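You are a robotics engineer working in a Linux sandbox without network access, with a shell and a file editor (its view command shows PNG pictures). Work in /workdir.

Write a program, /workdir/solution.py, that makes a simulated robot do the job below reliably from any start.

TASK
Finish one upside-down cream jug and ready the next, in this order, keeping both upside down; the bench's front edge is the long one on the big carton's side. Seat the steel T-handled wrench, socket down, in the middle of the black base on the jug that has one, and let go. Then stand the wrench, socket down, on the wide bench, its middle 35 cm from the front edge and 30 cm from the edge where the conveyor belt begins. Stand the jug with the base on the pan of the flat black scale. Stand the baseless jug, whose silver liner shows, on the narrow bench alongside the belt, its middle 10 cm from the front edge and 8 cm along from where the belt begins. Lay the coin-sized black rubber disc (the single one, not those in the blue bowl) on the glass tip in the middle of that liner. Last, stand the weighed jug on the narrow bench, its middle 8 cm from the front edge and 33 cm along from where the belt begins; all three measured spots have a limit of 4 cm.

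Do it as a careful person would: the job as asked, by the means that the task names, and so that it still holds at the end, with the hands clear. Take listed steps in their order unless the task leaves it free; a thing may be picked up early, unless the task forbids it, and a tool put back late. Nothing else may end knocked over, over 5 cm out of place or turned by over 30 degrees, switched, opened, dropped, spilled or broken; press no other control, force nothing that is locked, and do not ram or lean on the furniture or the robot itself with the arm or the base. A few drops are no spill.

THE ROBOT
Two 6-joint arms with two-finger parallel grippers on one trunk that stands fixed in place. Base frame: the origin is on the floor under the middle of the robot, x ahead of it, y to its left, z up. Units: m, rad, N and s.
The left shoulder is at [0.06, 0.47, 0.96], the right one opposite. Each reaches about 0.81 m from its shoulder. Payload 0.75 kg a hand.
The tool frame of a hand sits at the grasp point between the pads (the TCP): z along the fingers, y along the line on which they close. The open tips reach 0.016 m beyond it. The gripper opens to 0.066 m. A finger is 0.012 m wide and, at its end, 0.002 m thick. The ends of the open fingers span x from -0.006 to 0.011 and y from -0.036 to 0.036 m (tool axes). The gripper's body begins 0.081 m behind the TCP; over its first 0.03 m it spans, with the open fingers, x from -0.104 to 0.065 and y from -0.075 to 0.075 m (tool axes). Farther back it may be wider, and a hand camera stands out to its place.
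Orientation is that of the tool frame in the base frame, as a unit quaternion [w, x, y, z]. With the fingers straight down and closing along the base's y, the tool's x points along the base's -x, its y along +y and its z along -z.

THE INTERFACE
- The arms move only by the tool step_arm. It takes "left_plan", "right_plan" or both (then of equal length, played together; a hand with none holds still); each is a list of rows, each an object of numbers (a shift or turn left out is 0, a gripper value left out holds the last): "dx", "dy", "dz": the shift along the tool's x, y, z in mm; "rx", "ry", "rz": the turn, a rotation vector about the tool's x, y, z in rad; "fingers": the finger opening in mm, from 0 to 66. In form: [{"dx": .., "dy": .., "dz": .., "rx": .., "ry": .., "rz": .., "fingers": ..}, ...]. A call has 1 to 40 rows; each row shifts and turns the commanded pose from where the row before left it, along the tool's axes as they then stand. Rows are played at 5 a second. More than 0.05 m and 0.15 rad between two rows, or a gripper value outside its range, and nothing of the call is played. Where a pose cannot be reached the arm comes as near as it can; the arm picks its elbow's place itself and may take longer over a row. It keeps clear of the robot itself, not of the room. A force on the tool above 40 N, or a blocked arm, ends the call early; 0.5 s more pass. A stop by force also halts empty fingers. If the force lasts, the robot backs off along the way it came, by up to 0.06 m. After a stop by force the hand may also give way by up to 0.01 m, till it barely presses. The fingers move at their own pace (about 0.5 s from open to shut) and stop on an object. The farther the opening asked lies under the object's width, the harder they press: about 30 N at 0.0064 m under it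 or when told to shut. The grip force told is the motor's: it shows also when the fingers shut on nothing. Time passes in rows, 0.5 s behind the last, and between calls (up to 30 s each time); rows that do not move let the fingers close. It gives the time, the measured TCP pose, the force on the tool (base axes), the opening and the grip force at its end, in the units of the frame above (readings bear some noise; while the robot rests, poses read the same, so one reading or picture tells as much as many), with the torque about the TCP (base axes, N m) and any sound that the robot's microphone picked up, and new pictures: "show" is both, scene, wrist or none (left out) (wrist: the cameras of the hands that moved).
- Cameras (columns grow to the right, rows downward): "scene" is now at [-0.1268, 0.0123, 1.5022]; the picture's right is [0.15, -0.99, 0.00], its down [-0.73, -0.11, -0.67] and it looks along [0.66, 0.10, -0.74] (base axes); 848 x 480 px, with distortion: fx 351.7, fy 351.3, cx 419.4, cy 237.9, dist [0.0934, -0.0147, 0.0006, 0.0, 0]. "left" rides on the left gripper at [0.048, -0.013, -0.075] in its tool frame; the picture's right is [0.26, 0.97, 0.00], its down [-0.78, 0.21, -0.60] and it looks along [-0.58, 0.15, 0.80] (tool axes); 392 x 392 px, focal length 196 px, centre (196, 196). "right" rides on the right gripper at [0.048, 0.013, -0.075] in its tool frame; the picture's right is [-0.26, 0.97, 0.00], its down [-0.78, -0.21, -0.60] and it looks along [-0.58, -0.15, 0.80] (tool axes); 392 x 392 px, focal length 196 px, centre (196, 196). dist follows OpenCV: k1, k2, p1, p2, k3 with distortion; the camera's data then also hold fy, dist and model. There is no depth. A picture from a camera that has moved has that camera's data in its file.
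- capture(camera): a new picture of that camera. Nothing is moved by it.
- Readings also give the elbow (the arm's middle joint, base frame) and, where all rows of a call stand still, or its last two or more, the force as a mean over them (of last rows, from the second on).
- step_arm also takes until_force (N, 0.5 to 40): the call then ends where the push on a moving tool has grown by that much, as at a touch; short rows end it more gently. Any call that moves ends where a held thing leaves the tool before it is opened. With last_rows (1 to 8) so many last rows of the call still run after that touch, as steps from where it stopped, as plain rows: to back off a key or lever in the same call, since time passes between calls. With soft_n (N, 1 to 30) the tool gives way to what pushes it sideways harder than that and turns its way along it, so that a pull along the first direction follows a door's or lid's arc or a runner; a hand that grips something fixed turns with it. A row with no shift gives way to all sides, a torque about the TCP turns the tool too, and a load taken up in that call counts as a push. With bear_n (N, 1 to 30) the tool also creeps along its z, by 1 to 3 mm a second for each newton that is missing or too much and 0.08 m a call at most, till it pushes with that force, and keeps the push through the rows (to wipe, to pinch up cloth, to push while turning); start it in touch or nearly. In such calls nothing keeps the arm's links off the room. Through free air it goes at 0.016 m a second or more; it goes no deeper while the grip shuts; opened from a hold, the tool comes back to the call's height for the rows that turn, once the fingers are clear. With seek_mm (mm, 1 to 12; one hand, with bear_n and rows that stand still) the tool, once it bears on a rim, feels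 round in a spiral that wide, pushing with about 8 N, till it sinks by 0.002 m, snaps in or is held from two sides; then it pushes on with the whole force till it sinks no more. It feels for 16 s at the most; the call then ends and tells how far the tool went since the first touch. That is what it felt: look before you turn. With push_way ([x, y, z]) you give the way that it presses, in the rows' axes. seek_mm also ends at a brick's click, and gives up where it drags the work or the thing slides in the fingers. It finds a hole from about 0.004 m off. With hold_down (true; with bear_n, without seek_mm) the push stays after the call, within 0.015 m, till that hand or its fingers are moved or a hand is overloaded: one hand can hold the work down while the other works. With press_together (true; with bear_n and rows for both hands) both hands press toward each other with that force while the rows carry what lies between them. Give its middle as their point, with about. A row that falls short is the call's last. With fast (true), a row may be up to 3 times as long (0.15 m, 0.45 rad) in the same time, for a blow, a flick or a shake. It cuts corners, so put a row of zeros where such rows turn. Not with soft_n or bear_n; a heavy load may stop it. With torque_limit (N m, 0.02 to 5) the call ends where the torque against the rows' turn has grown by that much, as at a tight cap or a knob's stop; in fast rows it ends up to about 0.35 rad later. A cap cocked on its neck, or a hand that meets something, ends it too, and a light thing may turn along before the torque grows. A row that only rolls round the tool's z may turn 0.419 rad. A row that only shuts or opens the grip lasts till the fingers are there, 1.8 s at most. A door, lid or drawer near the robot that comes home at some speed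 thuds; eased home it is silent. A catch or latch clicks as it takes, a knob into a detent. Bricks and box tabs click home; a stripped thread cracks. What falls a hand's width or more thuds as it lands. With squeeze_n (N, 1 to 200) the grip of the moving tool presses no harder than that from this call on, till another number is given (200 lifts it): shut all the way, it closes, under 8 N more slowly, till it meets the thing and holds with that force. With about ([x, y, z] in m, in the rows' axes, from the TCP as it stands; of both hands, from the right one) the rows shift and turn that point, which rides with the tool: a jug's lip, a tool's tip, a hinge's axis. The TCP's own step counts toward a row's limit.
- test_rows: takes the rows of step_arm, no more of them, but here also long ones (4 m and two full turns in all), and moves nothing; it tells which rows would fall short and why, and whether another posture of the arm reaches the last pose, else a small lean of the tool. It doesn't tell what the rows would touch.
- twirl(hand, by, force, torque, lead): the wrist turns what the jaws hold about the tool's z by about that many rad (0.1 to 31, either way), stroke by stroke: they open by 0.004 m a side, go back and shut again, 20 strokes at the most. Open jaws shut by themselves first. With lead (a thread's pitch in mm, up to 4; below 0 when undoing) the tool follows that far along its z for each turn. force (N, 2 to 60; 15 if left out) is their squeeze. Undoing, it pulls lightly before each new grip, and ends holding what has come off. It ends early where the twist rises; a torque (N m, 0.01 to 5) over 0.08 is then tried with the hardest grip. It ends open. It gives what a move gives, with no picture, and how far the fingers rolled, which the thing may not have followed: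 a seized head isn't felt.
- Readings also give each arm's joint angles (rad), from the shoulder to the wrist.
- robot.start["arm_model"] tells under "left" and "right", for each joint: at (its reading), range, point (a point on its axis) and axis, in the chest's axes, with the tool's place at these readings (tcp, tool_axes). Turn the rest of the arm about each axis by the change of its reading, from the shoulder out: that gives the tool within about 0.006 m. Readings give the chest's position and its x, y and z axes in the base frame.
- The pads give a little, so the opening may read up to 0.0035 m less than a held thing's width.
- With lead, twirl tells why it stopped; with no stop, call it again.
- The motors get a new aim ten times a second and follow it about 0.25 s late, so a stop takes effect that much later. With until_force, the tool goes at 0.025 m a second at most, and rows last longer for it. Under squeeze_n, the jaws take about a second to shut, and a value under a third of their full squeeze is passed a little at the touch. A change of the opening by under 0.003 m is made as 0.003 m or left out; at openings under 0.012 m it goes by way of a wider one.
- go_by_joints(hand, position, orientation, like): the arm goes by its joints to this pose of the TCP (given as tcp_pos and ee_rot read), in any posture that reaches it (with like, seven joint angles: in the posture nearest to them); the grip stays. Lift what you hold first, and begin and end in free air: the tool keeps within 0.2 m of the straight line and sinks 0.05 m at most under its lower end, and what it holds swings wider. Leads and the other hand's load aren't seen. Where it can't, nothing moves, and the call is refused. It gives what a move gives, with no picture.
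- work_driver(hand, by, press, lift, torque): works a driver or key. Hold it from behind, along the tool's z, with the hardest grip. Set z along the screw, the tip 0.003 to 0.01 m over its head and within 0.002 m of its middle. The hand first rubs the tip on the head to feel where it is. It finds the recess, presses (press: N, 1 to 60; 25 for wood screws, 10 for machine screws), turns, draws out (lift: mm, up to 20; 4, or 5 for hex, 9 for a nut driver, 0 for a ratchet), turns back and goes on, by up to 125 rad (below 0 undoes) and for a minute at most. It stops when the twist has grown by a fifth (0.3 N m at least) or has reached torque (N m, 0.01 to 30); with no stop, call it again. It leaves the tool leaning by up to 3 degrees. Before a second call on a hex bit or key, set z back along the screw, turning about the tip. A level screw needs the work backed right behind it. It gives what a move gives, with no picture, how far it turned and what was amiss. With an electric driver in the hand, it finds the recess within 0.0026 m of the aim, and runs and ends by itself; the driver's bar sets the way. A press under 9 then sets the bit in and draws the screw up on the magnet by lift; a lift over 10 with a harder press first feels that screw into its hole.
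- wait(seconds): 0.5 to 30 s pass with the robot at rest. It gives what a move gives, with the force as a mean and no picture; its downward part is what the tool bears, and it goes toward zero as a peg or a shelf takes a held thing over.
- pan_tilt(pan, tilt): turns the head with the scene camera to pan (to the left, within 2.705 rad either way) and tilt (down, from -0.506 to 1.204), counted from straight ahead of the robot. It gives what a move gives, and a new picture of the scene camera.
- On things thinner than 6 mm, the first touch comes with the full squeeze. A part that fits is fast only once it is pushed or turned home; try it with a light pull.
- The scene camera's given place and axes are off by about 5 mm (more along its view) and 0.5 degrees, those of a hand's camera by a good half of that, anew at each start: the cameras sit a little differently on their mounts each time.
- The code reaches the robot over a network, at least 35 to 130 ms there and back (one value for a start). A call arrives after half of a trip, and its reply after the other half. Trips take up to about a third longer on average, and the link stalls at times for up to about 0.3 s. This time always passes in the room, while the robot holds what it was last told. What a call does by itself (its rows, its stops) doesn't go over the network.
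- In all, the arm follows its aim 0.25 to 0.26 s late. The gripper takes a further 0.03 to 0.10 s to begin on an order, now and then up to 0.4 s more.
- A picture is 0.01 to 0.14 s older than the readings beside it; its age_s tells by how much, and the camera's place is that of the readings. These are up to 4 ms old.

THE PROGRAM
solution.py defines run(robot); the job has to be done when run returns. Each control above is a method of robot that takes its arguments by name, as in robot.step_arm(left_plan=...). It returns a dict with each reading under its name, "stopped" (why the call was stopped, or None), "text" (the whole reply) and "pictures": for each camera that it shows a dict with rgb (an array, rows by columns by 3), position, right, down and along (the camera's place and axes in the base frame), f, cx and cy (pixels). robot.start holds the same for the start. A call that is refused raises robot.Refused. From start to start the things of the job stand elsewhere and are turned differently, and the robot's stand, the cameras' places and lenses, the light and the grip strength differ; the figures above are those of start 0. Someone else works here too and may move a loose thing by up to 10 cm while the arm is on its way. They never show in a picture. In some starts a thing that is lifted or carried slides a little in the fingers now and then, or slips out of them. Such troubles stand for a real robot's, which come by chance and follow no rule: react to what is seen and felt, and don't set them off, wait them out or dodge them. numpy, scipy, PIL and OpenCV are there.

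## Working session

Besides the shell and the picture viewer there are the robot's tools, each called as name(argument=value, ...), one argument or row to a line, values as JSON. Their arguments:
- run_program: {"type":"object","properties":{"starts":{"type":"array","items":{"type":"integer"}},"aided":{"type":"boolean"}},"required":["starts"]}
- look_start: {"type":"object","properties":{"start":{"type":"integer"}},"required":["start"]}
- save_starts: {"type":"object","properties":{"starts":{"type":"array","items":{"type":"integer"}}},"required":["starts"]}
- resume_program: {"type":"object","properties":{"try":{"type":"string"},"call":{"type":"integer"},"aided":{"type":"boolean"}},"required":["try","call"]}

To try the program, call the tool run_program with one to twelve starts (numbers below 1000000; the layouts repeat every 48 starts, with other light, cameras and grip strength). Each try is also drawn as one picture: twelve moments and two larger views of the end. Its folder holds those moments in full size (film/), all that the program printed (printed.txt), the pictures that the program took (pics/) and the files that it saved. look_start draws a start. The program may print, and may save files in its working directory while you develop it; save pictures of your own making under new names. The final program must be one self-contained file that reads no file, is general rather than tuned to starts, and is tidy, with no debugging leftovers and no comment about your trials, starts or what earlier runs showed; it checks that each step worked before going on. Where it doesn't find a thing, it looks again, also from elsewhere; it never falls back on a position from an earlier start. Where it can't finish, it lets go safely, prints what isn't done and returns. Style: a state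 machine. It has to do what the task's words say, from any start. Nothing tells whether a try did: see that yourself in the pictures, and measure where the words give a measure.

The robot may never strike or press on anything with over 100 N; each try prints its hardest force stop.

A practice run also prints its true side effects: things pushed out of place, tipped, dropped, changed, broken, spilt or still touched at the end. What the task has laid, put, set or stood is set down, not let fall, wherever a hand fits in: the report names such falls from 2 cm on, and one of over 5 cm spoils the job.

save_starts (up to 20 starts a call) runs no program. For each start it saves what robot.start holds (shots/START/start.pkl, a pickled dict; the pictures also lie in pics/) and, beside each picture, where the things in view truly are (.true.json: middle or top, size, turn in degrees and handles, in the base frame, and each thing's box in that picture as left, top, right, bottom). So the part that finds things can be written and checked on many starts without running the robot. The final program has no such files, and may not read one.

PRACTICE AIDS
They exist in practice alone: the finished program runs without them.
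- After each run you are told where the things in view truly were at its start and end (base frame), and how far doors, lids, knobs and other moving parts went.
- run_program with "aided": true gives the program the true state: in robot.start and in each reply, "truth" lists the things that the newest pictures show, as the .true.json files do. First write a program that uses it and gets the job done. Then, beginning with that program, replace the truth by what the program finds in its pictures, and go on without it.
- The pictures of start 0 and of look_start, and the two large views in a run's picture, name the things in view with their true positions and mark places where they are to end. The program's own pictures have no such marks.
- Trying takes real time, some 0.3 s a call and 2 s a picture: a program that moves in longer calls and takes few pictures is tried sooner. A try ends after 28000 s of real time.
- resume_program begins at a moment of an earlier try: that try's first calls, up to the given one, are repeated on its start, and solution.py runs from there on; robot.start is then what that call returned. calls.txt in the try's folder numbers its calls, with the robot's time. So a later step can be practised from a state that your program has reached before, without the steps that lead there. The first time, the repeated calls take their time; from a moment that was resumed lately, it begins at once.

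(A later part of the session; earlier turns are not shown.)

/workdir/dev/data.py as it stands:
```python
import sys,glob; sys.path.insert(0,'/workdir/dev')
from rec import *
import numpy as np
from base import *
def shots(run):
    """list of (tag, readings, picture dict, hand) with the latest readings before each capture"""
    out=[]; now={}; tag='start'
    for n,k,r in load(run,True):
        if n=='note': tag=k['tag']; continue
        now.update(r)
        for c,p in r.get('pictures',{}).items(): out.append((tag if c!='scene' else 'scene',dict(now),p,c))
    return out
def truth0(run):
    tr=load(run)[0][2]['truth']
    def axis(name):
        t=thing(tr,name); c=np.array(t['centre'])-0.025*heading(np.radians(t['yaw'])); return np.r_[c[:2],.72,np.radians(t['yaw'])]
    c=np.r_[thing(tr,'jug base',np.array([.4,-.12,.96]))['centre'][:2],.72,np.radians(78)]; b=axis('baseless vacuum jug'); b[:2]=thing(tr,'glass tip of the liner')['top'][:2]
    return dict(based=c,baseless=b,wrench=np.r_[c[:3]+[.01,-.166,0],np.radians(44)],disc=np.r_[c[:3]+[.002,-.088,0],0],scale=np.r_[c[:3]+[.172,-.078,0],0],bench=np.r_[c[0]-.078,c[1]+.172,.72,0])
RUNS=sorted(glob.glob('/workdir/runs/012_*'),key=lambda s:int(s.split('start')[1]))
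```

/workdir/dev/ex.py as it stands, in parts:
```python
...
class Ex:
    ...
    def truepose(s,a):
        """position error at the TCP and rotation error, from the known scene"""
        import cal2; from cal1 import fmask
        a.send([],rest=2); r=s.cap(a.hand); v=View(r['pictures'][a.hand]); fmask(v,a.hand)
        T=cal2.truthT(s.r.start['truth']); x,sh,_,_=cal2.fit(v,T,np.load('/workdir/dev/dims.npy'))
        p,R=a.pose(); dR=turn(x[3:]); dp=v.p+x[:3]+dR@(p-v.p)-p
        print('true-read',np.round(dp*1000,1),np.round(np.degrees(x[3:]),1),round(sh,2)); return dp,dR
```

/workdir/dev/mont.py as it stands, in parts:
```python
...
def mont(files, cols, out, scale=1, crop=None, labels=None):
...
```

```bash
mkdir -p /workdir/src && cd /workdir/src && cat > p0_head.py <<'E'
"""Finishes one upside-down jug and readies the next, as a state machine.

The head camera finds the bench and the things. A hand's own camera then measures each thing
against the fingers before it is taken, and every step is checked before the next one begins.
"""
from typing import NamedTuple

import cv2
import numpy as np
from scipy.spatial.transform import Rotation

# ---------------------------------------------------------------- geometry

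AHEAD, LEFT, UP = np.eye(3)


class Trouble(Exception):
    """A step did not work; the state machine looks again and retries."""


def unit(v):
    return v / np.maximum(np.linalg.norm(v, axis=-1, keepdims=True), 1e-12)


def length(v):
    return np.linalg.norm(v, axis=-1)


def wrap(angle, period=2 * np.pi):
    return (angle + period / 2) % period - period / 2


def turn(vector):
    return cv2.Rodrigues(np.asarray(vector, float))[0]


def turn_of(R):
    return Rotation.from_matrix(R).as_rotvec()


def heading(angle):
    return np.stack([np.cos(angle), np.sin(angle), np.zeros_like(angle, float)], -1)


def bearing(v):
    return np.arctan2(v[1], v[0])


def grid(*axes):
    return np.stack(np.meshgrid(*axes, indexing="ij"), -1).reshape(-1, len(axes))


class Pose(NamedTuple):
    p: np.ndarray
    R: np.ndarray

    def __matmul__(self, other):
        return Pose(self.p + self.R @ other.p, self.R @ other.R)

    def inverse(self):
        return Pose(-self.R.T @ self.p, self.R.T)

    def put(self, points):
        return points @ self.R.T + self.p

    def local(self, points):
        return (points - self.p) @ self.R

    def shifted(self, by):
        return Pose(self.p + by, self.R)

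    def turned(self, by, about):
        R = turn(by)
        return Pose(about + R @ (self.p - about), R @ self.R)

    def yaw(self):
        return bearing(self.R[:, 0])

    def tilt(self):
        """The turn that has taken the z axis away from the vertical."""
        return unit(np.cross(UP, self.R[:, 2])) * np.arccos(np.clip(self.R[2, 2], -1, 1))


def upright(p, yaw=0.0):
    return Pose(np.array(p, float), turn(yaw * UP))


def fingers_down(p, yaw, lean):
    """Fingers down, leaning forward toward the heading yaw and closing across it; the camera is behind."""
    return Pose(np.array(p, float), turn(yaw * UP) @ turn((np.pi - lean) * LEFT))
E
cat > p1_shapes.py <<'E'


# ---------------------------------------------------------------- the things' shapes
# An outline is a table of rows: point, tangent, outward direction, and how the logarithms of red and
# green change on the way out.

BRIGHT, DARK, UNGREEN, ANY = (-1.0, 0.0), (0.3, 0.7), (-1.0, 1.0), (0.0, 0.0)
NO_OUTLINE = np.zeros((0, 11))


def rows_of(points, tangents, outward, contrast):
    return np.hstack([np.broadcast_to(part, (len(points), np.shape(part)[-1]))
                      for part in (points, tangents, outward, contrast)])


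def circle(radius, z, count, contrast):
    out = heading(np.linspace(0, 2 * np.pi, count, endpoint=False))
    return rows_of(radius * out + z * UP, np.cross(UP, out), out, contrast)


def segment(a, b, outward, count, contrast):
    return rows_of(np.linspace(a, b, count), unit(np.subtract(b, a)), outward, contrast)


def rectangle(middle, half_x, half_y, rounding, count, contrast):
    sides = [(s * AHEAD, half_x, LEFT * (half_y - rounding)) for s in (1, -1)]
    sides += [(s * LEFT, half_y, AHEAD * (half_x - rounding)) for s in (1, -1)]
    return np.vstack([segment(middle + out * half - span, middle + out * half + span, out, count, contrast)
                      for out, half, span in sides])


def flanks(z, radius, eye, contrast):
    """The two side lines of an upright body of revolution, as seen from the eye."""
    slope = np.gradient(radius, z)
    cosine = (radius + slope * (eye[2] - z)) / length(eye[:2])
    keep = np.tile(np.abs(cosine) < 0.97, 2)
    half = np.arccos(np.clip(cosine, -1, 1))
    out = heading(bearing(eye) + np.r_[half, -half])
    points = np.tile(radius, 2)[:, None] * out + np.tile(z, 2)[:, None] * UP
    normal = out - np.tile(slope, 2)[:, None] * UP
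    return rows_of(points, unit(np.cross(normal, eye - points)), normal, contrast)[keep]


def tube(path, half_width, half_depth, eye, contrast):
    """The two side lines of a bar whose path lies in the x-z plane; its width lies along y."""
    along = unit(np.gradient(path, axis=0))
    across, out = np.cross(along, LEFT), unit(np.cross(along, eye - path))
    wide, deep = half_width * out[:, 1:2], half_depth * (out * across).sum(1, keepdims=True)
    reach = (half_width * wide * LEFT + half_depth * deep * across) / np.hypot(wide, deep)
    return np.vstack([rows_of(path + s * reach, along, s * out, contrast) for s in (1, -1)])


def cylinder_gap(points, radius, low, high):
    side, end = length(points[..., :2]) - radius, np.maximum(points[..., 2] - high, low - points[..., 2])
    return np.where((side > 0) & (end > 0), np.hypot(side, end), np.maximum(side, end))


class Shape:
    """A thing in its own frame: the origin is under its axis, on what it stands on."""

    top = 0.0                  # height of the part that is seen best
    symmetry = 2 * np.pi       # the turn after which it looks the same
    middle = np.zeros(3)       # the point that is put on a measured spot
    least_share = 0.45         # of its outline that must lie on edges of the picture

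    def round_outline(self, eye):
        return NO_OUTLINE

    def turning_outline(self, eye):
        return NO_OUTLINE

    def gap(self, points):
        """Distance to the surface, below zero inside."""
        return np.ones(points.shape[:-1])

    def has_colour(self, view, pose):
        return True

    def outline(self, eye, round_part=True, turning_part=True):
        """The rows that the thing does not hide itself."""
        rows = np.vstack([self.round_outline(eye) if round_part else NO_OUTLINE,
                          self.turning_outline(eye) if turning_part else NO_OUTLINE])
        steps = np.minimum(length(eye - rows[:, :3]), 0.25)[:, None] * np.linspace(0.1, 1, 36) ** 2
        sight = rows[:, None, :3] + unit(eye - rows[:, :3])[:, None] * steps[..., None]
        return rows[self.gap(sight).min(1, initial=1) > -0.0006]


class Jug(Shape):
    """Upside down, with its handle toward x and its spout opposite."""

    top = 0.242
    middle = 0.0125 * AHEAD    # halfway between the axis and the middle with the handle counted in
    RIM, BORE = 0.0755, 0.072
    HEIGHTS = np.array([0.02, 0.06, 0.11, 0.16, 0.20, 0.242])
    RADII = np.array([0.049, 0.062, 0.072, 0.0765, 0.0775, 0.076])
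    HANDLE = np.array([[0.086, 0, 0.197], [0.100, 0, 0.190], [0.110, 0, 0.170], [0.117, 0, 0.140], [0.121, 0, 0.110],
                       [0.120, 0, 0.080], [0.115, 0, 0.050], [0.105, 0, 0.035], [0.082, 0, 0.034]])
    HANDLE_SIZE = np.array([0.0095, 0.0055])
    SPOUT = np.array([[-0.052, 0, 0.024], [-0.068, 0, 0.016]])
    SPOUT_SIZE = 0.014

    def radius(self, z):
        return np.interp(z, self.HEIGHTS, self.RADII)

    def round_outline(self, eye):
        z = np.linspace(0.03, 0.232, 22)
        return np.vstack([flanks(z, self.radius(z), eye, BRIGHT), circle(self.RIM, self.top, 60, BRIGHT),
                          circle(self.RADII[0] - 0.004, 0.004, 16, BRIGHT)])

    def turning_outline(self, eye):
        handle = np.vstack([np.linspace(a, b, 3, endpoint=False) for a, b in zip(self.HANDLE, self.HANDLE[1:])])
        return np.vstack([tube(handle, *self.HANDLE_SIZE, eye, BRIGHT),
                          tube(np.linspace(*self.SPOUT, 5), self.SPOUT_SIZE, self.SPOUT_SIZE, eye, BRIGHT)])

    def gap(self, points):
        return cylinder_gap(points, self.radius(points[..., 2]) - 0.0005, 0.0, self.top)

    def darkness(self, view, pose):
        """How much darker the top's middle is than the body."""
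        eye = pose.local(view.pose.p)
        body = circle(0.0745, self.top, 40, ANY)[:, :3]
        if length(eye[:2]) > 0.2:
            body = 0.075 * heading(bearing(eye) + np.linspace(-0.8, 0.8, 15)) + 0.2 * UP
        return view.colour(pose.put(body))[0] - view.colour(pose.put(circle(0.058, self.top, 40, ANY)[:, :3]))[0]


class BasedJug(Jug):
    RING, RECESS, CROWN, FLOOR = 0.060, 0.036, 0.254, 0.244

    def round_outline(self, eye):
        return np.vstack([super().round_outline(eye), circle(self.BORE, self.top, 70, DARK),
                          circle(self.RECESS, self.CROWN, 24, ANY)])

    def gap(self, points):
        return np.minimum(super().gap(points), cylinder_gap(points, self.RING, 0.2, self.CROWN))

    def has_colour(self, view, pose):
        return self.darkness(view, pose) > 0.5


class BaselessJug(Jug):
    TIP = 0.223

    def round_outline(self, eye):
        return np.vstack([super().round_outline(eye), circle(self.BORE, self.top, 40, DARK)])

    def has_colour(self, view, pose):
        return self.darkness(view, pose) < 0.6


class Wrench(Shape):
    """Socket down, with its rod along x."""

    top = 0.0575
    symmetry = np.pi
    OUTER, INNER, ROD_HEIGHT, ROD_RADIUS, ROD_HALF = 0.035, 0.031, 0.066, 0.0055, 0.11

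    def round_outline(self, eye):
        z = np.linspace(0.006, 0.05, 8)
        return np.vstack([circle(self.OUTER, self.top, 40, BRIGHT), circle(self.INNER, self.top, 40, DARK),
                          flanks(z, np.full(8, self.OUTER), eye, ANY), circle(self.OUTER, 0.0, 36, ANY)])

    def turning_outline(self, eye):
        rod = np.linspace(-1, 1, 36)[:, None] * (self.ROD_HALF - 0.004) * AHEAD + self.ROD_HEIGHT * UP
        return tube(rod, self.ROD_RADIUS, self.ROD_RADIUS, eye, ANY)

    def gap(self, points):
        on_rod = np.clip(points[..., :1], -self.ROD_HALF, self.ROD_HALF) * AHEAD + self.ROD_HEIGHT * UP
        return np.minimum(cylinder_gap(points, self.OUTER, 0.0, self.top), length(points - on_rod) - self.ROD_RADIUS)


class Disc(Shape):
    top = 0.002
    symmetry = 0.0
    least_share = 0.6
    RADIUS = 0.0145

    def round_outline(self, eye):
        return circle(self.RADIUS, self.top, 32, DARK)


class Scale(Shape):
    """Its display lies toward -y."""

    top = 0.018
    middle = np.array([0.0, 0.018, 0.0])

    def turning_outline(self, eye):
        return np.vstack([rectangle(self.top * UP, 0.085, 0.11, 0.015, 20, DARK),
                          rectangle(np.array([0.0, -0.086, self.top]), 0.03, 0.012, 0.003, 4, BRIGHT)])
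E
cat > p2_vision.py <<'E'


# ---------------------------------------------------------------- seeing

class View:
    """A picture with its camera, whose axes are the picture's right, its down and the line of sight."""

    def __init__(self, picture, pose=None):
        u, _, vt = np.linalg.svd(np.array([picture["right"], picture["down"], picture["along"]], float).T)
        self.pose = pose or Pose(np.array(picture["position"], float), u @ vt)
        self.focal = np.array([picture["f"], picture.get("fy", picture["f"])], float)
        self.centre = np.array([picture["cx"], picture["cy"]], float) - 0.5
        self.distortion = np.array(picture.get("dist", np.zeros(5)), float)
        self.rgb = picture["rgb"]
        self.image = np.log(cv2.GaussianBlur(picture["rgb"][..., :2].astype(np.float32), (0, 0), 0.7) + 12)
        soft = cv2.GaussianBlur(self.image, (0, 0), 1.1)
        self.slopes = np.dstack([cv2.Sobel(soft, cv2.CV_32F, *way, scale=0.125) for way in ((1, 0), (0, 1))])
        self.free = np.pad(np.ones(np.subtract(self.image.shape[:2], 6), np.uint8), 3)

    def project(self, points):
        q = self.pose.local(points)
        depth = np.maximum(q[..., 2], 1e-3)
        x, y = q[..., 0] / depth, q[..., 1] / depth
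        if self.distortion.any():
            k1, k2, p1, p2, k3 = self.distortion
            r2 = np.minimum(x * x + y * y, 3.0)
            g = 1 + r2 * (k1 + r2 * (k2 + r2 * k3))
            x, y = x * g + 2 * p1 * x * y + p2 * (r2 + 2 * x * x), y * g + p1 * (r2 + 2 * y * y) + 2 * p2 * x * y
        return np.stack([x, y], -1) * self.focal + self.centre

    def sample(self, image, pixels):
        flat = np.clip(pixels, -1e4, 1e4).astype(np.float32).reshape(-1, 2)
        sheet = np.pad(flat, ((0, 512 - len(flat) % 512), (0, 0))).reshape(-1, 512, 2)
        values = cv2.remap(image, sheet, None, cv2.INTER_LINEAR).reshape((-1,) + image.shape[2:])
        return values[:len(flat)].reshape(pixels.shape[:-1] + image.shape[2:])

    def sees(self, pixels):
        return self.sample(self.free, pixels) > 0

    def colour(self, points):
        """Median logarithms of red and green at those of the points that are in view."""
        pixels = self.project(points)
        values = self.sample(self.image, pixels)[self.sees(pixels)]
        return np.median(values, 0) if len(values) else np.full(2, np.nan)

    def hide(self, points, margin=3):
        """Takes the hull of the points out of the part of the picture that is looked at."""
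        points = points[self.pose.local(points)[:, 2] > 0.004]
        if len(points) > 2:
            hull = cv2.convexHull(np.clip(self.project(points), -3000, 3000).round().astype(np.int32))
            cv2.fillPoly(self.free, [hull], 0)
            cv2.polylines(self.free, [hull], True, 0, 2 * margin)

    def without(self, *things):
        """This view less what the given (shape, pose) pairs cover."""
        view = copy(self)
        view.free = self.free.copy()
        for shape, pose in things:
            eye = pose.local(self.pose.p)
            view.hide(pose.put(shape.round_outline(eye)[:, :3]))
            view.hide(pose.put(shape.turning_outline(eye)[:, :3]))
        return view

    def lay(self, rows, pose):
        """Pixels of an outline, and its outward normals in the picture."""
        points = pose.put(rows[:, :3])
        pixels = self.project(points)
        along = self.project(points + 1e-4 * rows[:, 3:6] @ pose.R.T) - pixels
        outward = self.project(points + 1e-4 * rows[:, 6:9] @ pose.R.T) - pixels
        normals = unit(along[:, ::-1] * [1, -1])
        return pixels, normals * np.where((normals * outward).sum(1) < 0, -1, 1)[:, None]

    def match(self, rows, pose, shifts):
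        """For each shift of the pose, how many of the outline's points lie on a slope of their kind."""
        normals = self.lay(rows, pose)[1]
        pixels = self.project(pose.put(rows[:, :3]) + shifts[:, None])
        slopes = self.sample(self.slopes, pixels)
        across = slopes[..., :2] * normals[:, :1] + slopes[..., 2:] * normals[:, 1:]
        along = slopes[..., :2] * normals[:, 1:] - slopes[..., 2:] * normals[:, :1]
        fit = step_of(across, rows[:, 9:]) - 0.7 * step_of(along, np.zeros(2))
        return (np.clip(fit / 0.05, -0.5, 1) * self.sees(pixels)).sum(1)

    def edges(self, pixels, normals, contrast, reach):
        """How far along each normal the best edge of its kind lies, and how much it is to be trusted."""
        steps = np.arange(-reach - 1, reach + 1.01, 0.5)
        at = pixels[:, None] + normals[:, None] * steps[:, None]
        values, seen = self.sample(self.image, at), self.sees(at)
        slope = step_of(values[:, 2:] - values[:, :-2], contrast[:, None]) * (seen[:, 2:] & seen[:, :-2])
        before, here, after, offsets = slope[:, :-2], slope[:, 1:-1], slope[:, 2:], steps[2:-2]
        peaks = np.where((here >= after) & (here > before) & seen[:, 4:] & seen[:, :-4], np.maximum(here, 0), 0)
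        best = np.argmax(np.sqrt(peaks) * (1 - 0.5 * (offsets / reach) ** 2), 1)
        a, b, c, peak = (part[np.arange(len(pixels)), best] for part in (before, here, after, peaks))
        between = np.clip(0.25 * (a - c) / np.minimum(a - 2 * b + c, -1e-6), -0.5, 0.5)
        return offsets[best] + between, np.clip(peak / 0.04 - 0.5, 0, 1) * self.sees(pixels)


def step_of(change, contrast):
    """The size of a change of colour, counted with its sign where a kind of contrast is expected."""
    red, green = change[..., 0], change[..., 1]
    return np.where(contrast.any(-1), red * contrast[..., 0] + green * contrast[..., 1], 0.6 * np.hypot(red, green))


class Sighting(NamedTuple):
    pose: Pose
    share: float    # of the outline in view that lies on edges
    count: int      # points of the outline that lie on edges


def fit(view, shape, pose, spread, expected=None, reaches=(6, 4, 2.5, 2, 1.5)):
    """Moves the pose till the outline lies on the picture's edges.

    spread: how far it may lie from the expected pose, as shifts of the shape's top and as turns."""
    expected, spread, top = expected or pose, np.array(spread, float), shape.top * UP
    for reach in reaches:
        rows = shape.outline(pose.local(view.pose.p))
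        pixels, normals = view.lay(rows, pose)
        offsets, trust = view.edges(pixels, normals, rows[:, 9:], reach)
        targets = pixels + normals * offsets[:, None]
        for _ in range(3):
            points, pivot = pose.put(rows[:, :3]), pose.put(top)
            pixels = view.project(points)
            miss = ((targets - pixels) * normals).sum(1)
            pull = np.stack([((view.project(points + 1e-5 * e) - pixels) * normals).sum(1) * 1e5 for e in np.eye(3)], 1)
            J = np.hstack([pull, np.cross(points - pivot, pull)]) * spread
            weight = trust / (1 + (miss / max(0.5, reach / 4)) ** 2)
            off = np.r_[pivot - expected.put(top), turn_of(pose.R @ expected.R.T)] / spread
            step = spread * np.linalg.solve(J.T @ (J * weight[:, None]) + np.eye(6), J.T @ (weight * miss) - off)
            pose = pose.turned(step[3:], pivot).shifted(step[:3])
    count = int(((trust > 0.5) & (np.abs(miss) < 0.9)).sum())
    return Sighting(pose, count / max(view.sees(pixels).sum(), 1), count)


def search(view, shape, near, extent, turns, most):
    """The poses that suit the picture best: up to extent (x, y, z) from near, turned by one of the turns."""
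    step = 2.5 * length(near.put(shape.top * UP) - view.pose.p) / view.focal[0]
    tiles = np.ceil(np.array(extent[:2]) / 0.04).astype(int)
    half = np.r_[extent[:2] / tiles, extent[2]]
    shifts = grid(*[np.linspace(-h, h, 2 * int(h / s + 0.5) + 1) * (h > s / 2) for h, s in zip(half, (step, step, 2 * step))])
    rough = []
    for middle in grid(*[h * np.arange(1 - n, n, 2) for h, n in zip(half, (*tiles, 1))]):
        pose = near.shifted(middle)
        scores = view.match(shape.outline(pose.local(view.pose.p), turning_part=False), pose, shifts)
        rough.append((scores.max(), pose, scores))
    found, is_round = [], len(shape.round_outline(AHEAD + UP)) > 0
    for best, pose, scores in sorted(rough, key=lambda tile: -tile[0])[:2 * most if is_round else None]:
        good = np.argsort(-scores)[:12 if is_round else None]
        for angle in turns:
            turned = pose.turned(angle * UP, pose.p)
            rows = shape.outline(turned.local(view.pose.p), round_part=False)
            total = scores[good] + view.match(rows, turned, shifts[good])
            found.append((total.max(), turned.shifted(shifts[good[total.argmax()]])))
    poses = []
    for _, pose in sorted(found, key=lambda item: -item[0]):
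        if len(poses) < most and all(length(pose.p - other.p) > 3 * step or abs(wrap(pose.yaw() - other.yaw())) > 0.5
                                     for other in poses):
            poses.append(pose)
    return poses


def find(view, shape, near, extent, spread, yaw_known=True, most=3):
    """The best sighting of the shape around near, or None."""
    turns = np.arange(0, shape.symmetry, 0.09) if not yaw_known else np.arange(-0.12, 0.13, 0.06)
    best = None
    for pose in search(view, shape, near, np.array(extent, float), turns if shape.symmetry else [0.0], most):
        expected = Pose(np.r_[pose.p[:2], near.p[2]], pose.R)
        seen = fit(view, shape, pose, spread, expected)
        if shape.has_colour(view, seen.pose) and (not best or seen.share * seen.count > best.share * best.count):
            best = seen
    return best
E
sed -i 's/^from typing import NamedTuple/from copy import copy\nfrom typing import NamedTuple/' p0_head.py
cat > /workdir/build.sh <<'E'
#!/bin/bash
cd /workdir && cat src/p*.py > dev/job.py
E
chmod +x /workdir/build.sh; /workdir/build.sh
cd /workdir && cat > dev/draw.py <<'E'
from job import *
def overlay(view,things,s=2,g=.7,crop=None):
    im=np.uint8(255*(view.rgb[...,::-1]/255.)**g); im=np.where(view.free[...,None]>0,im,(im*.6+[70,0,0]).astype(np.uint8))
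    im=cv2.resize(im,None,fx=s,fy=s,interpolation=cv2.INTER_CUBIC)
    for shape,pose in things:
        rows=shape.outline(pose.local(view.pose.p)); px,n=view.lay(rows,pose); off,tr=view.edges(px,n,rows[:,9:],1.5)
        for u,o,t,v in zip(px,off,tr,view.sees(px)):
            if v: cv2.circle(im,tuple(np.int32((u+.5)*s*8-4)),9,(0,200,0) if t>.5 and abs(o)<.9 else (0,0,255),-1,cv2.LINE_AA,3)
    if crop is not None: im=im[int(crop[1]*s):int(crop[3]*s),int(crop[0]*s):int(crop[2]*s)]
    return np.ascontiguousarray(im)
E
cat > dev/t_scene.py <<'E'
import sys,time; sys.path.insert(0,'dev')
from data import shots,truth0,RUNS
from draw import *; from mont import mont
np.set_printoptions(linewidth=200,suppress=True,precision=1)
SH=dict(based=BasedJug(),baseless=BaselessJug(),wrench=Wrench(),disc=Disc())
ims=[]
for r in RUNS:
    v=View([s for s in shots(r) if s[0]=='scene'][1][2]); T=truth0(r); got=[]; line=r[-7:]
    for n,sh in SH.items():
        t=time.time(); b=T['bench']
        s=find(v.without(*got) if n in('wrench','disc') else v,sh,upright([b[0]+.2,b[1]-.1,.72]),(.2,.5,0),[.02,.02,.002,.005,.005,.2],False,most=5)
        got.append((sh,s.pose)); line+=f' | {n} {(s.pose.p-T[n][:3])[:2]*1000} {np.degrees(wrap(s.pose.yaw()-T[n][3],sh.symmetry or 1e-9)):.0f} {s.share:.2f} {s.count} {time.time()-t:.1f}s'
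    print(line); c=v.project(T['based'][:3]+[.05,.03,.12]); ims.append(overlay(v,got,2.4,crop=(c[0]-165,c[1]-85,c[0]+155,c[1]+85)))
mont(ims[:6],2,'view/a.png')
E
python3 dev/t_scene.py
```

```text
_start0 | based [ 0.8 -6.6] -1 0.47 120 1.5s | baseless [ 2. -7.] -130 0.50 84 1.2s | wrench [  5.1 -13.3] -1 0.77 128 0.7s | disc [ 3.2 -9.9] -0 1.00 22 0.3s
_start1 | based [ 4.3 -0.5] -1 0.50 126 1.4s | baseless [ 8.1 -1.8] 52 0.42 70 1.2s | wrench [ 7.8 -5.6] -1 0.69 116 0.6s | disc [ 36.4 522. ] -0 0.84 27 0.1sTraceback (most recent call last):
  File "/workdir/dev/t_scene.py", line 12, in <module>
    got.append((sh,s.pose)); line+=f' | {n} {(s.pose.p-T[n][:3])[:2]*1000} {np.degrees(wrap(s.pose.yaw()-T[n][3],sh.symmetry or 1e-9)):.0f} {s.share:.2f} {s.count} {time.time()-t:.1f}s'
                   ^^^^^^
AttributeError: 'NoneType' object has no attribute 'pose'
```

View /workdir/view/a.png

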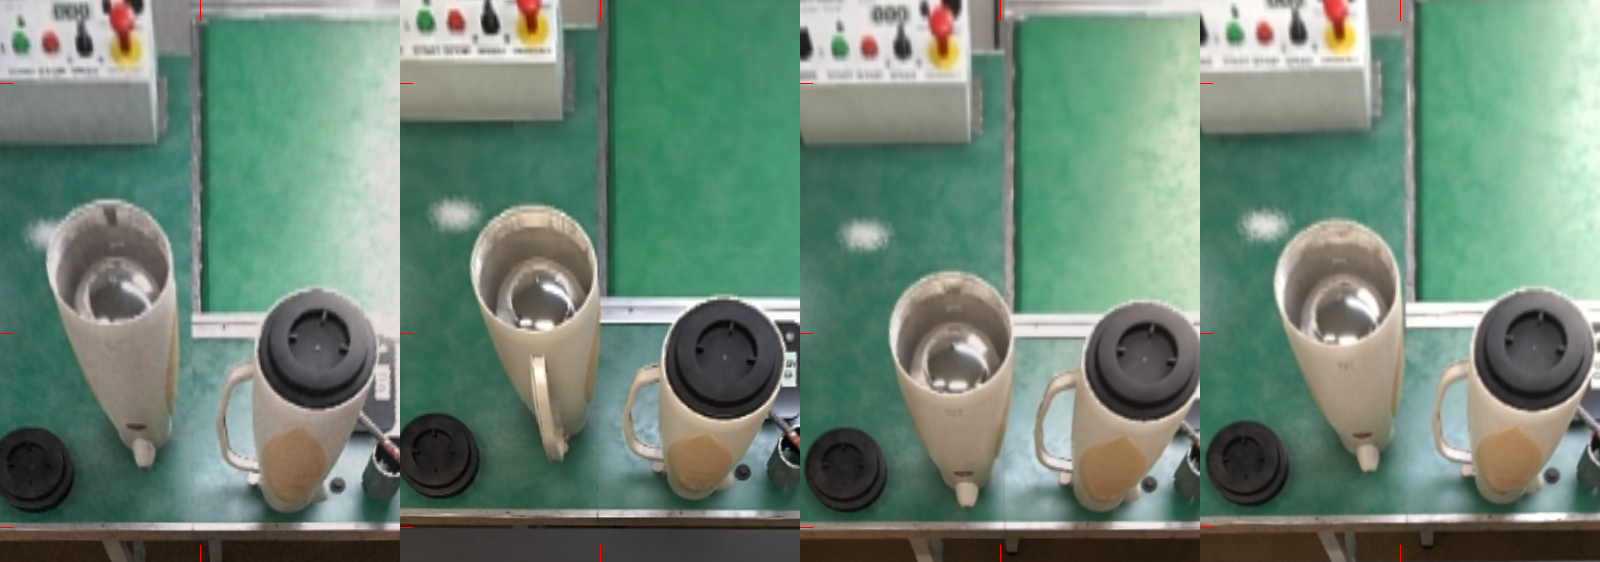

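```bash
cd /workdir && ls -la . src dev runs | head -100 && cat build.sh && cat src/p0_head.py src/p1_shapes.py
```

```text
.:
total 48
drwxr-xr-x  9 agent agent 4096 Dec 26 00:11 .
drwxr-xr-x 22 root  root  4096 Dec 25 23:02 ..
-rwxr-xr-x  1 agent agent   54 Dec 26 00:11 build.sh
drwxr-xr-x  3 agent agent 4096 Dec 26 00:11 dev
drwxr-xr-x  2 agent agent 4096 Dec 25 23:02 pics
drwxr-xr-x 27 agent agent 4096 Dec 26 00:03 runs
drwxr-xr-x 32 agent agent 4096 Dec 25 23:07 shots
-rw-r--r--  1 agent agent  869 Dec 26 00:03 solution.py
drwxr-xr-x  2 agent agent 4096 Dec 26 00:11 src
drwxr-xr-x  3 agent agent 4096 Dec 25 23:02 start0
-rw-r--r--  1 agent agent 1307 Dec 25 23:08 tab.py
drwxr-xr-x  2 agent agent 4096 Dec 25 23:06 view

dev:
total 152
drwxr-xr-x 3 agent agent  4096 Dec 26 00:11 .
drwxr-xr-x 9 agent agent  4096 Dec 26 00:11 ..
drwxr-xr-x 2 agent agent  4096 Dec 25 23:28 __pycache__
-rw-r--r-- 1 agent agent  5577 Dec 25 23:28 arm.py
-rw-r--r-- 1 agent agent  2908 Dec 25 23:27 base.py
-rw-r--r-- 1 agent agent  2301 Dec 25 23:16 cal1.py
-rw-r--r-- 1 agent agent  5050 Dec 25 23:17 cal2.py
-rw-r--r-- 1 agent agent  1132 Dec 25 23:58 data.py
-rw-r--r-- 1 agent agent   272 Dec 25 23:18 dims.npy
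-rw-r--r-- 1 agent agent   711 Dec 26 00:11 draw.py
-rw-r--r-- 1 agent agent  1815 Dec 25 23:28 ex.py
-rw-r--r-- 1 agent agent  1700 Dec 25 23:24 fing.py
-rw-r--r-- 1 agent agent  4100 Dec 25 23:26 fing2.py
-rw-r--r-- 1 agent agent  1505 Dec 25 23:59 fing3.pkl
-rw-r--r-- 1 agent agent  4038 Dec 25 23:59 fing3.py
-rw-r--r-- 1 agent agent   999 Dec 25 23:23 fr.py
-rw-r--r-- 1 agent agent   887 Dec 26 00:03 fric.py
-rw-r--r-- 1 agent agent  1421 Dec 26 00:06 fric2.py
-rw-r--r-- 1 agent agent  1126 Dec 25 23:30 gshape.py
-rw-r--r-- 1 agent agent   722 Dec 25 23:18 hyst.py
-rw-r--r-- 1 agent agent 19888 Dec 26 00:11 job.py
-rw-r--r-- 1 agent agent   945 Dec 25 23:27 kp.py
-rw-r--r-- 1 agent agent   728 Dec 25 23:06 mont.py
-rw-r--r-- 1 agent agent  1951 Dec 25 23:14 mv.py
-rw-r--r-- 1 agent agent  1633 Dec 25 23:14 rec.py
-rw-r--r-- 1 agent agent  1251 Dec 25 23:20 rect.py
-rw-r--r-- 1 agent agent   920 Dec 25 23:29 show.py
-rw-r--r-- 1 agent agent   934 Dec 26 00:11 t_scene.py
-rw-r--r-- 1 agent agent  5342 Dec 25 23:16 vis.py
-rw-r--r-- 1 agent agent  1093 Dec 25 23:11 viz.py

runs:
total 108
drwxr-xr-x 27 agent agent 4096 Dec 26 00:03 .
drwxr-xr-x  9 agent agent 4096 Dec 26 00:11 ..
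drwxr-xr-x  3 agent agent 4096 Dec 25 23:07 003_start1
drwxr-xr-x  4 agent agent 4096 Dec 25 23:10 004_start0
drwxr-xr-x  4 agent agent 4096 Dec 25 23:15 005_start4
drwxr-xr-x  4 agent agent 4096 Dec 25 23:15 005_start7
drwxr-xr-x  4 agent agent 4096 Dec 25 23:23 006_start1
drwxr-xr-x  4 agent agent 4096 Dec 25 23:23 006_start2
drwxr-xr-x  4 agent agent 4096 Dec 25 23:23 006_start5
drwxr-xr-x  4 agent agent 4096 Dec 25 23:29 007_start4
drwxr-xr-x  4 agent agent 4096 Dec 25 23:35 008_start4
drwxr-xr-x  4 agent agent 4096 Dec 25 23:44 009_start4
drwxr-xr-x  4 agent agent 4096 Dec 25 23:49 010_start4
drwxr-xr-x  4 agent agent 4096 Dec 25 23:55 011_start4
drwxr-xr-x  4 agent agent 4096 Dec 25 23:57 012_start0
drwxr-xr-x  4 agent agent 4096 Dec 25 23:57 012_start1
drwxr-xr-x  4 agent agent 4096 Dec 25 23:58 012_start10
drwxr-xr-x  4 agent agent 4096 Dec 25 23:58 012_start11
drwxr-xr-x  4 agent agent 4096 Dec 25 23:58 012_start12
drwxr-xr-x  4 agent agent 4096 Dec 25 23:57 012_start2
drwxr-xr-x  4 agent agent 4096 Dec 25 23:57 012_start3
drwxr-xr-x  4 agent agent 4096 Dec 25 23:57 012_start5
drwxr-xr-x  4 agent agent 4096 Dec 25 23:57 012_start6
drwxr-xr-x  4 agent agent 4096 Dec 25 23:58 012_start7
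drwxr-xr-x  4 agent agent 4096 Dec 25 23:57 012_start8
drwxr-xr-x  4 agent agent 4096 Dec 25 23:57 012_start9
drwxr-xr-x  4 agent agent 4096 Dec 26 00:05 013_start4

src:
total 32
drwxr-xr-x 2 agent agent 4096 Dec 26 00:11 .
drwxr-xr-x 9 agent agent 4096 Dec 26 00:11 ..
-rw-r--r-- 1 agent agent 2346 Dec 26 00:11 p0_head.py
-rw-r--r-- 1 agent agent 8037 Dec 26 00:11 p1_shapes.py
-rw-r--r-- 1 agent agent 9505 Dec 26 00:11 p2_vision.py
#!/bin/bash
cd /workdir && cat src/p*.py > dev/job.py
"""Finishes one upside-down jug and readies the next, as a state machine.

The head camera finds the bench and the things. A hand's own camera then measures each thing
against the fingers before it is taken, and every step is checked before the next one begins.
"""
from copy import copy
from typing import NamedTuple

import cv2
import numpy as np
from scipy.spatial.transform import Rotation

# ---------------------------------------------------------------- geometry

AHEAD, LEFT, UP = np.eye(3)


class Trouble(Exception):
    """A step did not work; the state machine looks again and retries."""


def unit(v):
    return v / np.maximum(np.linalg.norm(v, axis=-1, keepdims=True), 1e-12)


def length(v):
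    return np.linalg.norm(v, axis=-1)


def wrap(angle, period=2 * np.pi):
    return (angle + period / 2) % period - period / 2


def turn(vector):
    return cv2.Rodrigues(np.asarray(vector, float))[0]


def turn_of(R):
    return Rotation.from_matrix(R).as_rotvec()


def heading(angle):
    return np.stack([np.cos(angle), np.sin(angle), np.zeros_like(angle, float)], -1)


def bearing(v):
    return np.arctan2(v[1], v[0])


def grid(*axes):
    return np.stack(np.meshgrid(*axes, indexing="ij"), -1).reshape(-1, len(axes))


class Pose(NamedTuple):
    p: np.ndarray
    R: np.ndarray

    def __matmul__(self, other):
        return Pose(self.p + self.R @ other.p, self.R @ other.R)

    def inverse(self):
        return Pose(-self.R.T @ self.p, self.R.T)

    def put(self, points):
        return points @ self.R.T + self.p

    def local(self, points):
        return (points - self.p) @ self.R

    def shifted(self, by):
        return Pose(self.p + by, self.R)

    def turned(self, by, about):
        R = turn(by)
        return Pose(about + R @ (self.p - about), R @ self.R)

    def yaw(self):
        return bearing(self.R[:, 0])

    def tilt(self):
        """The turn that has taken the z axis away from the vertical."""
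        return unit(np.cross(UP, self.R[:, 2])) * np.arccos(np.clip(self.R[2, 2], -1, 1))


def upright(p, yaw=0.0):
    return Pose(np.array(p, float), turn(yaw * UP))


def fingers_down(p, yaw, lean):
    """Fingers down, leaning forward toward the heading yaw and closing across it; the camera is behind."""
    return Pose(np.array(p, float), turn(yaw * UP) @ turn((np.pi - lean) * LEFT))


# ---------------------------------------------------------------- the things' shapes
# An outline is a table of rows: point, tangent, outward direction, and how the logarithms of red and
# green change on the way out.

BRIGHT, DARK, UNGREEN, ANY = (-1.0, 0.0), (0.3, 0.7), (-1.0, 1.0), (0.0, 0.0)
NO_OUTLINE = np.zeros((0, 11))


def rows_of(points, tangents, outward, contrast):
    return np.hstack([np.broadcast_to(part, (len(points), np.shape(part)[-1]))
                      for part in (points, tangents, outward, contrast)])


def circle(radius, z, count, contrast):
    out = heading(np.linspace(0, 2 * np.pi, count, endpoint=False))
    return rows_of(radius * out + z * UP, np.cross(UP, out), out, contrast)


def segment(a, b, outward, count, contrast):
    return rows_of(np.linspace(a, b, count), unit(np.subtract(b, a)), outward, contrast)


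def rectangle(middle, half_x, half_y, rounding, count, contrast):
    sides = [(s * AHEAD, half_x, LEFT * (half_y - rounding)) for s in (1, -1)]
    sides += [(s * LEFT, half_y, AHEAD * (half_x - rounding)) for s in (1, -1)]
    return np.vstack([segment(middle + out * half - span, middle + out * half + span, out, count, contrast)
                      for out, half, span in sides])


def flanks(z, radius, eye, contrast):
    """The two side lines of an upright body of revolution, as seen from the eye."""
    slope = np.gradient(radius, z)
    cosine = (radius + slope * (eye[2] - z)) / length(eye[:2])
    keep = np.tile(np.abs(cosine) < 0.97, 2)
    half = np.arccos(np.clip(cosine, -1, 1))
    out = heading(bearing(eye) + np.r_[half, -half])
    points = np.tile(radius, 2)[:, None] * out + np.tile(z, 2)[:, None] * UP
    normal = out - np.tile(slope, 2)[:, None] * UP
    return rows_of(points, unit(np.cross(normal, eye - points)), normal, contrast)[keep]


def tube(path, half_width, half_depth, eye, contrast):
    """The two side lines of a bar whose path lies in the x-z plane; its width lies along y."""
    along = unit(np.gradient(path, axis=0))
    across, out = np.cross(along, LEFT), unit(np.cross(along, eye - path))
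    wide, deep = half_width * out[:, 1:2], half_depth * (out * across).sum(1, keepdims=True)
    reach = (half_width * wide * LEFT + half_depth * deep * across) / np.hypot(wide, deep)
    return np.vstack([rows_of(path + s * reach, along, s * out, contrast) for s in (1, -1)])


def cylinder_gap(points, radius, low, high):
    side, end = length(points[..., :2]) - radius, np.maximum(points[..., 2] - high, low - points[..., 2])
    return np.where((side > 0) & (end > 0), np.hypot(side, end), np.maximum(side, end))


class Shape:
    """A thing in its own frame: the origin is under its axis, on what it stands on."""

    top = 0.0                  # height of the part that is seen best
    symmetry = 2 * np.pi       # the turn after which it looks the same
    middle = np.zeros(3)       # the point that is put on a measured spot
    least_share = 0.45         # of its outline that must lie on edges of the picture

    def round_outline(self, eye):
        return NO_OUTLINE

    def turning_outline(self, eye):
        return NO_OUTLINE

    def gap(self, points):
        """Distance to the surface, below zero inside."""
        return np.ones(points.shape[:-1])

    def has_colour(self, view, pose):
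        return True

    def outline(self, eye, round_part=True, turning_part=True):
        """The rows that the thing does not hide itself."""
        rows = np.vstack([self.round_outline(eye) if round_part else NO_OUTLINE,
                          self.turning_outline(eye) if turning_part else NO_OUTLINE])
        steps = np.minimum(length(eye - rows[:, :3]), 0.25)[:, None] * np.linspace(0.1, 1, 36) ** 2
        sight = rows[:, None, :3] + unit(eye - rows[:, :3])[:, None] * steps[..., None]
        return rows[self.gap(sight).min(1, initial=1) > -0.0006]


class Jug(Shape):
    """Upside down, with its handle toward x and its spout opposite."""

    top = 0.242
    middle = 0.0125 * AHEAD    # halfway between the axis and the middle with the handle counted in
    RIM, BORE = 0.0755, 0.072
    HEIGHTS = np.array([0.02, 0.06, 0.11, 0.16, 0.20, 0.242])
    RADII = np.array([0.049, 0.062, 0.072, 0.0765, 0.0775, 0.076])
    HANDLE = np.array([[0.086, 0, 0.197], [0.100, 0, 0.190], [0.110, 0, 0.170], [0.117, 0, 0.140], [0.121, 0, 0.110],
                       [0.120, 0, 0.080], [0.115, 0, 0.050], [0.105, 0, 0.035], [0.082, 0, 0.034]])
    HANDLE_SIZE = np.array([0.0095, 0.0055])
    SPOUT = np.array([[-0.052, 0, 0.024], [-0.068, 0, 0.016]])
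    SPOUT_SIZE = 0.014

    def radius(self, z):
        return np.interp(z, self.HEIGHTS, self.RADII)

    def round_outline(self, eye):
        z = np.linspace(0.03, 0.232, 22)
        return np.vstack([flanks(z, self.radius(z), eye, BRIGHT), circle(self.RIM, self.top, 60, BRIGHT),
                          circle(self.RADII[0] - 0.004, 0.004, 16, BRIGHT)])

    def turning_outline(self, eye):
        handle = np.vstack([np.linspace(a, b, 3, endpoint=False) for a, b in zip(self.HANDLE, self.HANDLE[1:])])
        return np.vstack([tube(handle, *self.HANDLE_SIZE, eye, BRIGHT),
                          tube(np.linspace(*self.SPOUT, 5), self.SPOUT_SIZE, self.SPOUT_SIZE, eye, BRIGHT)])

    def gap(self, points):
        return cylinder_gap(points, self.radius(points[..., 2]) - 0.0005, 0.0, self.top)

    def darkness(self, view, pose):
        """How much darker the top's middle is than the body."""
        eye = pose.local(view.pose.p)
        body = circle(0.0745, self.top, 40, ANY)[:, :3]
        if length(eye[:2]) > 0.2:
            body = 0.075 * heading(bearing(eye) + np.linspace(-0.8, 0.8, 15)) + 0.2 * UP
        return view.colour(pose.put(body))[0] - view.colour(pose.put(circle(0.058, self.top, 40, ANY)[:, :3]))[0]


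class BasedJug(Jug):
    RING, RECESS, CROWN, FLOOR = 0.060, 0.036, 0.254, 0.244

    def round_outline(self, eye):
        return np.vstack([super().round_outline(eye), circle(self.BORE, self.top, 70, DARK),
                          circle(self.RECESS, self.CROWN, 24, ANY)])

    def gap(self, points):
        return np.minimum(super().gap(points), cylinder_gap(points, self.RING, 0.2, self.CROWN))

    def has_colour(self, view, pose):
        return self.darkness(view, pose) > 0.5


class BaselessJug(Jug):
    TIP = 0.223

    def round_outline(self, eye):
        return np.vstack([super().round_outline(eye), circle(self.BORE, self.top, 40, DARK)])

    def has_colour(self, view, pose):
        return self.darkness(view, pose) < 0.6


class Wrench(Shape):
    """Socket down, with its rod along x."""

    top = 0.0575
    symmetry = np.pi
    OUTER, INNER, ROD_HEIGHT, ROD_RADIUS, ROD_HALF = 0.035, 0.031, 0.066, 0.0055, 0.11

    def round_outline(self, eye):
        z = np.linspace(0.006, 0.05, 8)
        return np.vstack([circle(self.OUTER, self.top, 40, BRIGHT), circle(self.INNER, self.top, 40, DARK),
                          flanks(z, np.full(8, self.OUTER), eye, ANY), circle(self.OUTER, 0.0, 36, ANY)])

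    def turning_outline(self, eye):
        rod = np.linspace(-1, 1, 36)[:, None] * (self.ROD_HALF - 0.004) * AHEAD + self.ROD_HEIGHT * UP
        return tube(rod, self.ROD_RADIUS, self.ROD_RADIUS, eye, ANY)

    def gap(self, points):
        on_rod = np.clip(points[..., :1], -self.ROD_HALF, self.ROD_HALF) * AHEAD + self.ROD_HEIGHT * UP
        return np.minimum(cylinder_gap(points, self.OUTER, 0.0, self.top), length(points - on_rod) - self.ROD_RADIUS)


class Disc(Shape):
    top = 0.002
    symmetry = 0.0
    least_share = 0.6
    RADIUS = 0.0145

    def round_outline(self, eye):
        return circle(self.RADIUS, self.top, 32, DARK)


class Scale(Shape):
    """Its display lies toward -y."""

    top = 0.018
    middle = np.array([0.0, 0.018, 0.0])

    def turning_outline(self, eye):
        return np.vstack([rectangle(self.top * UP, 0.085, 0.11, 0.015, 20, DARK),
                          rectangle(np.array([0.0, -0.086, self.top]), 0.03, 0.012, 0.003, 4, BRIGHT)])
```

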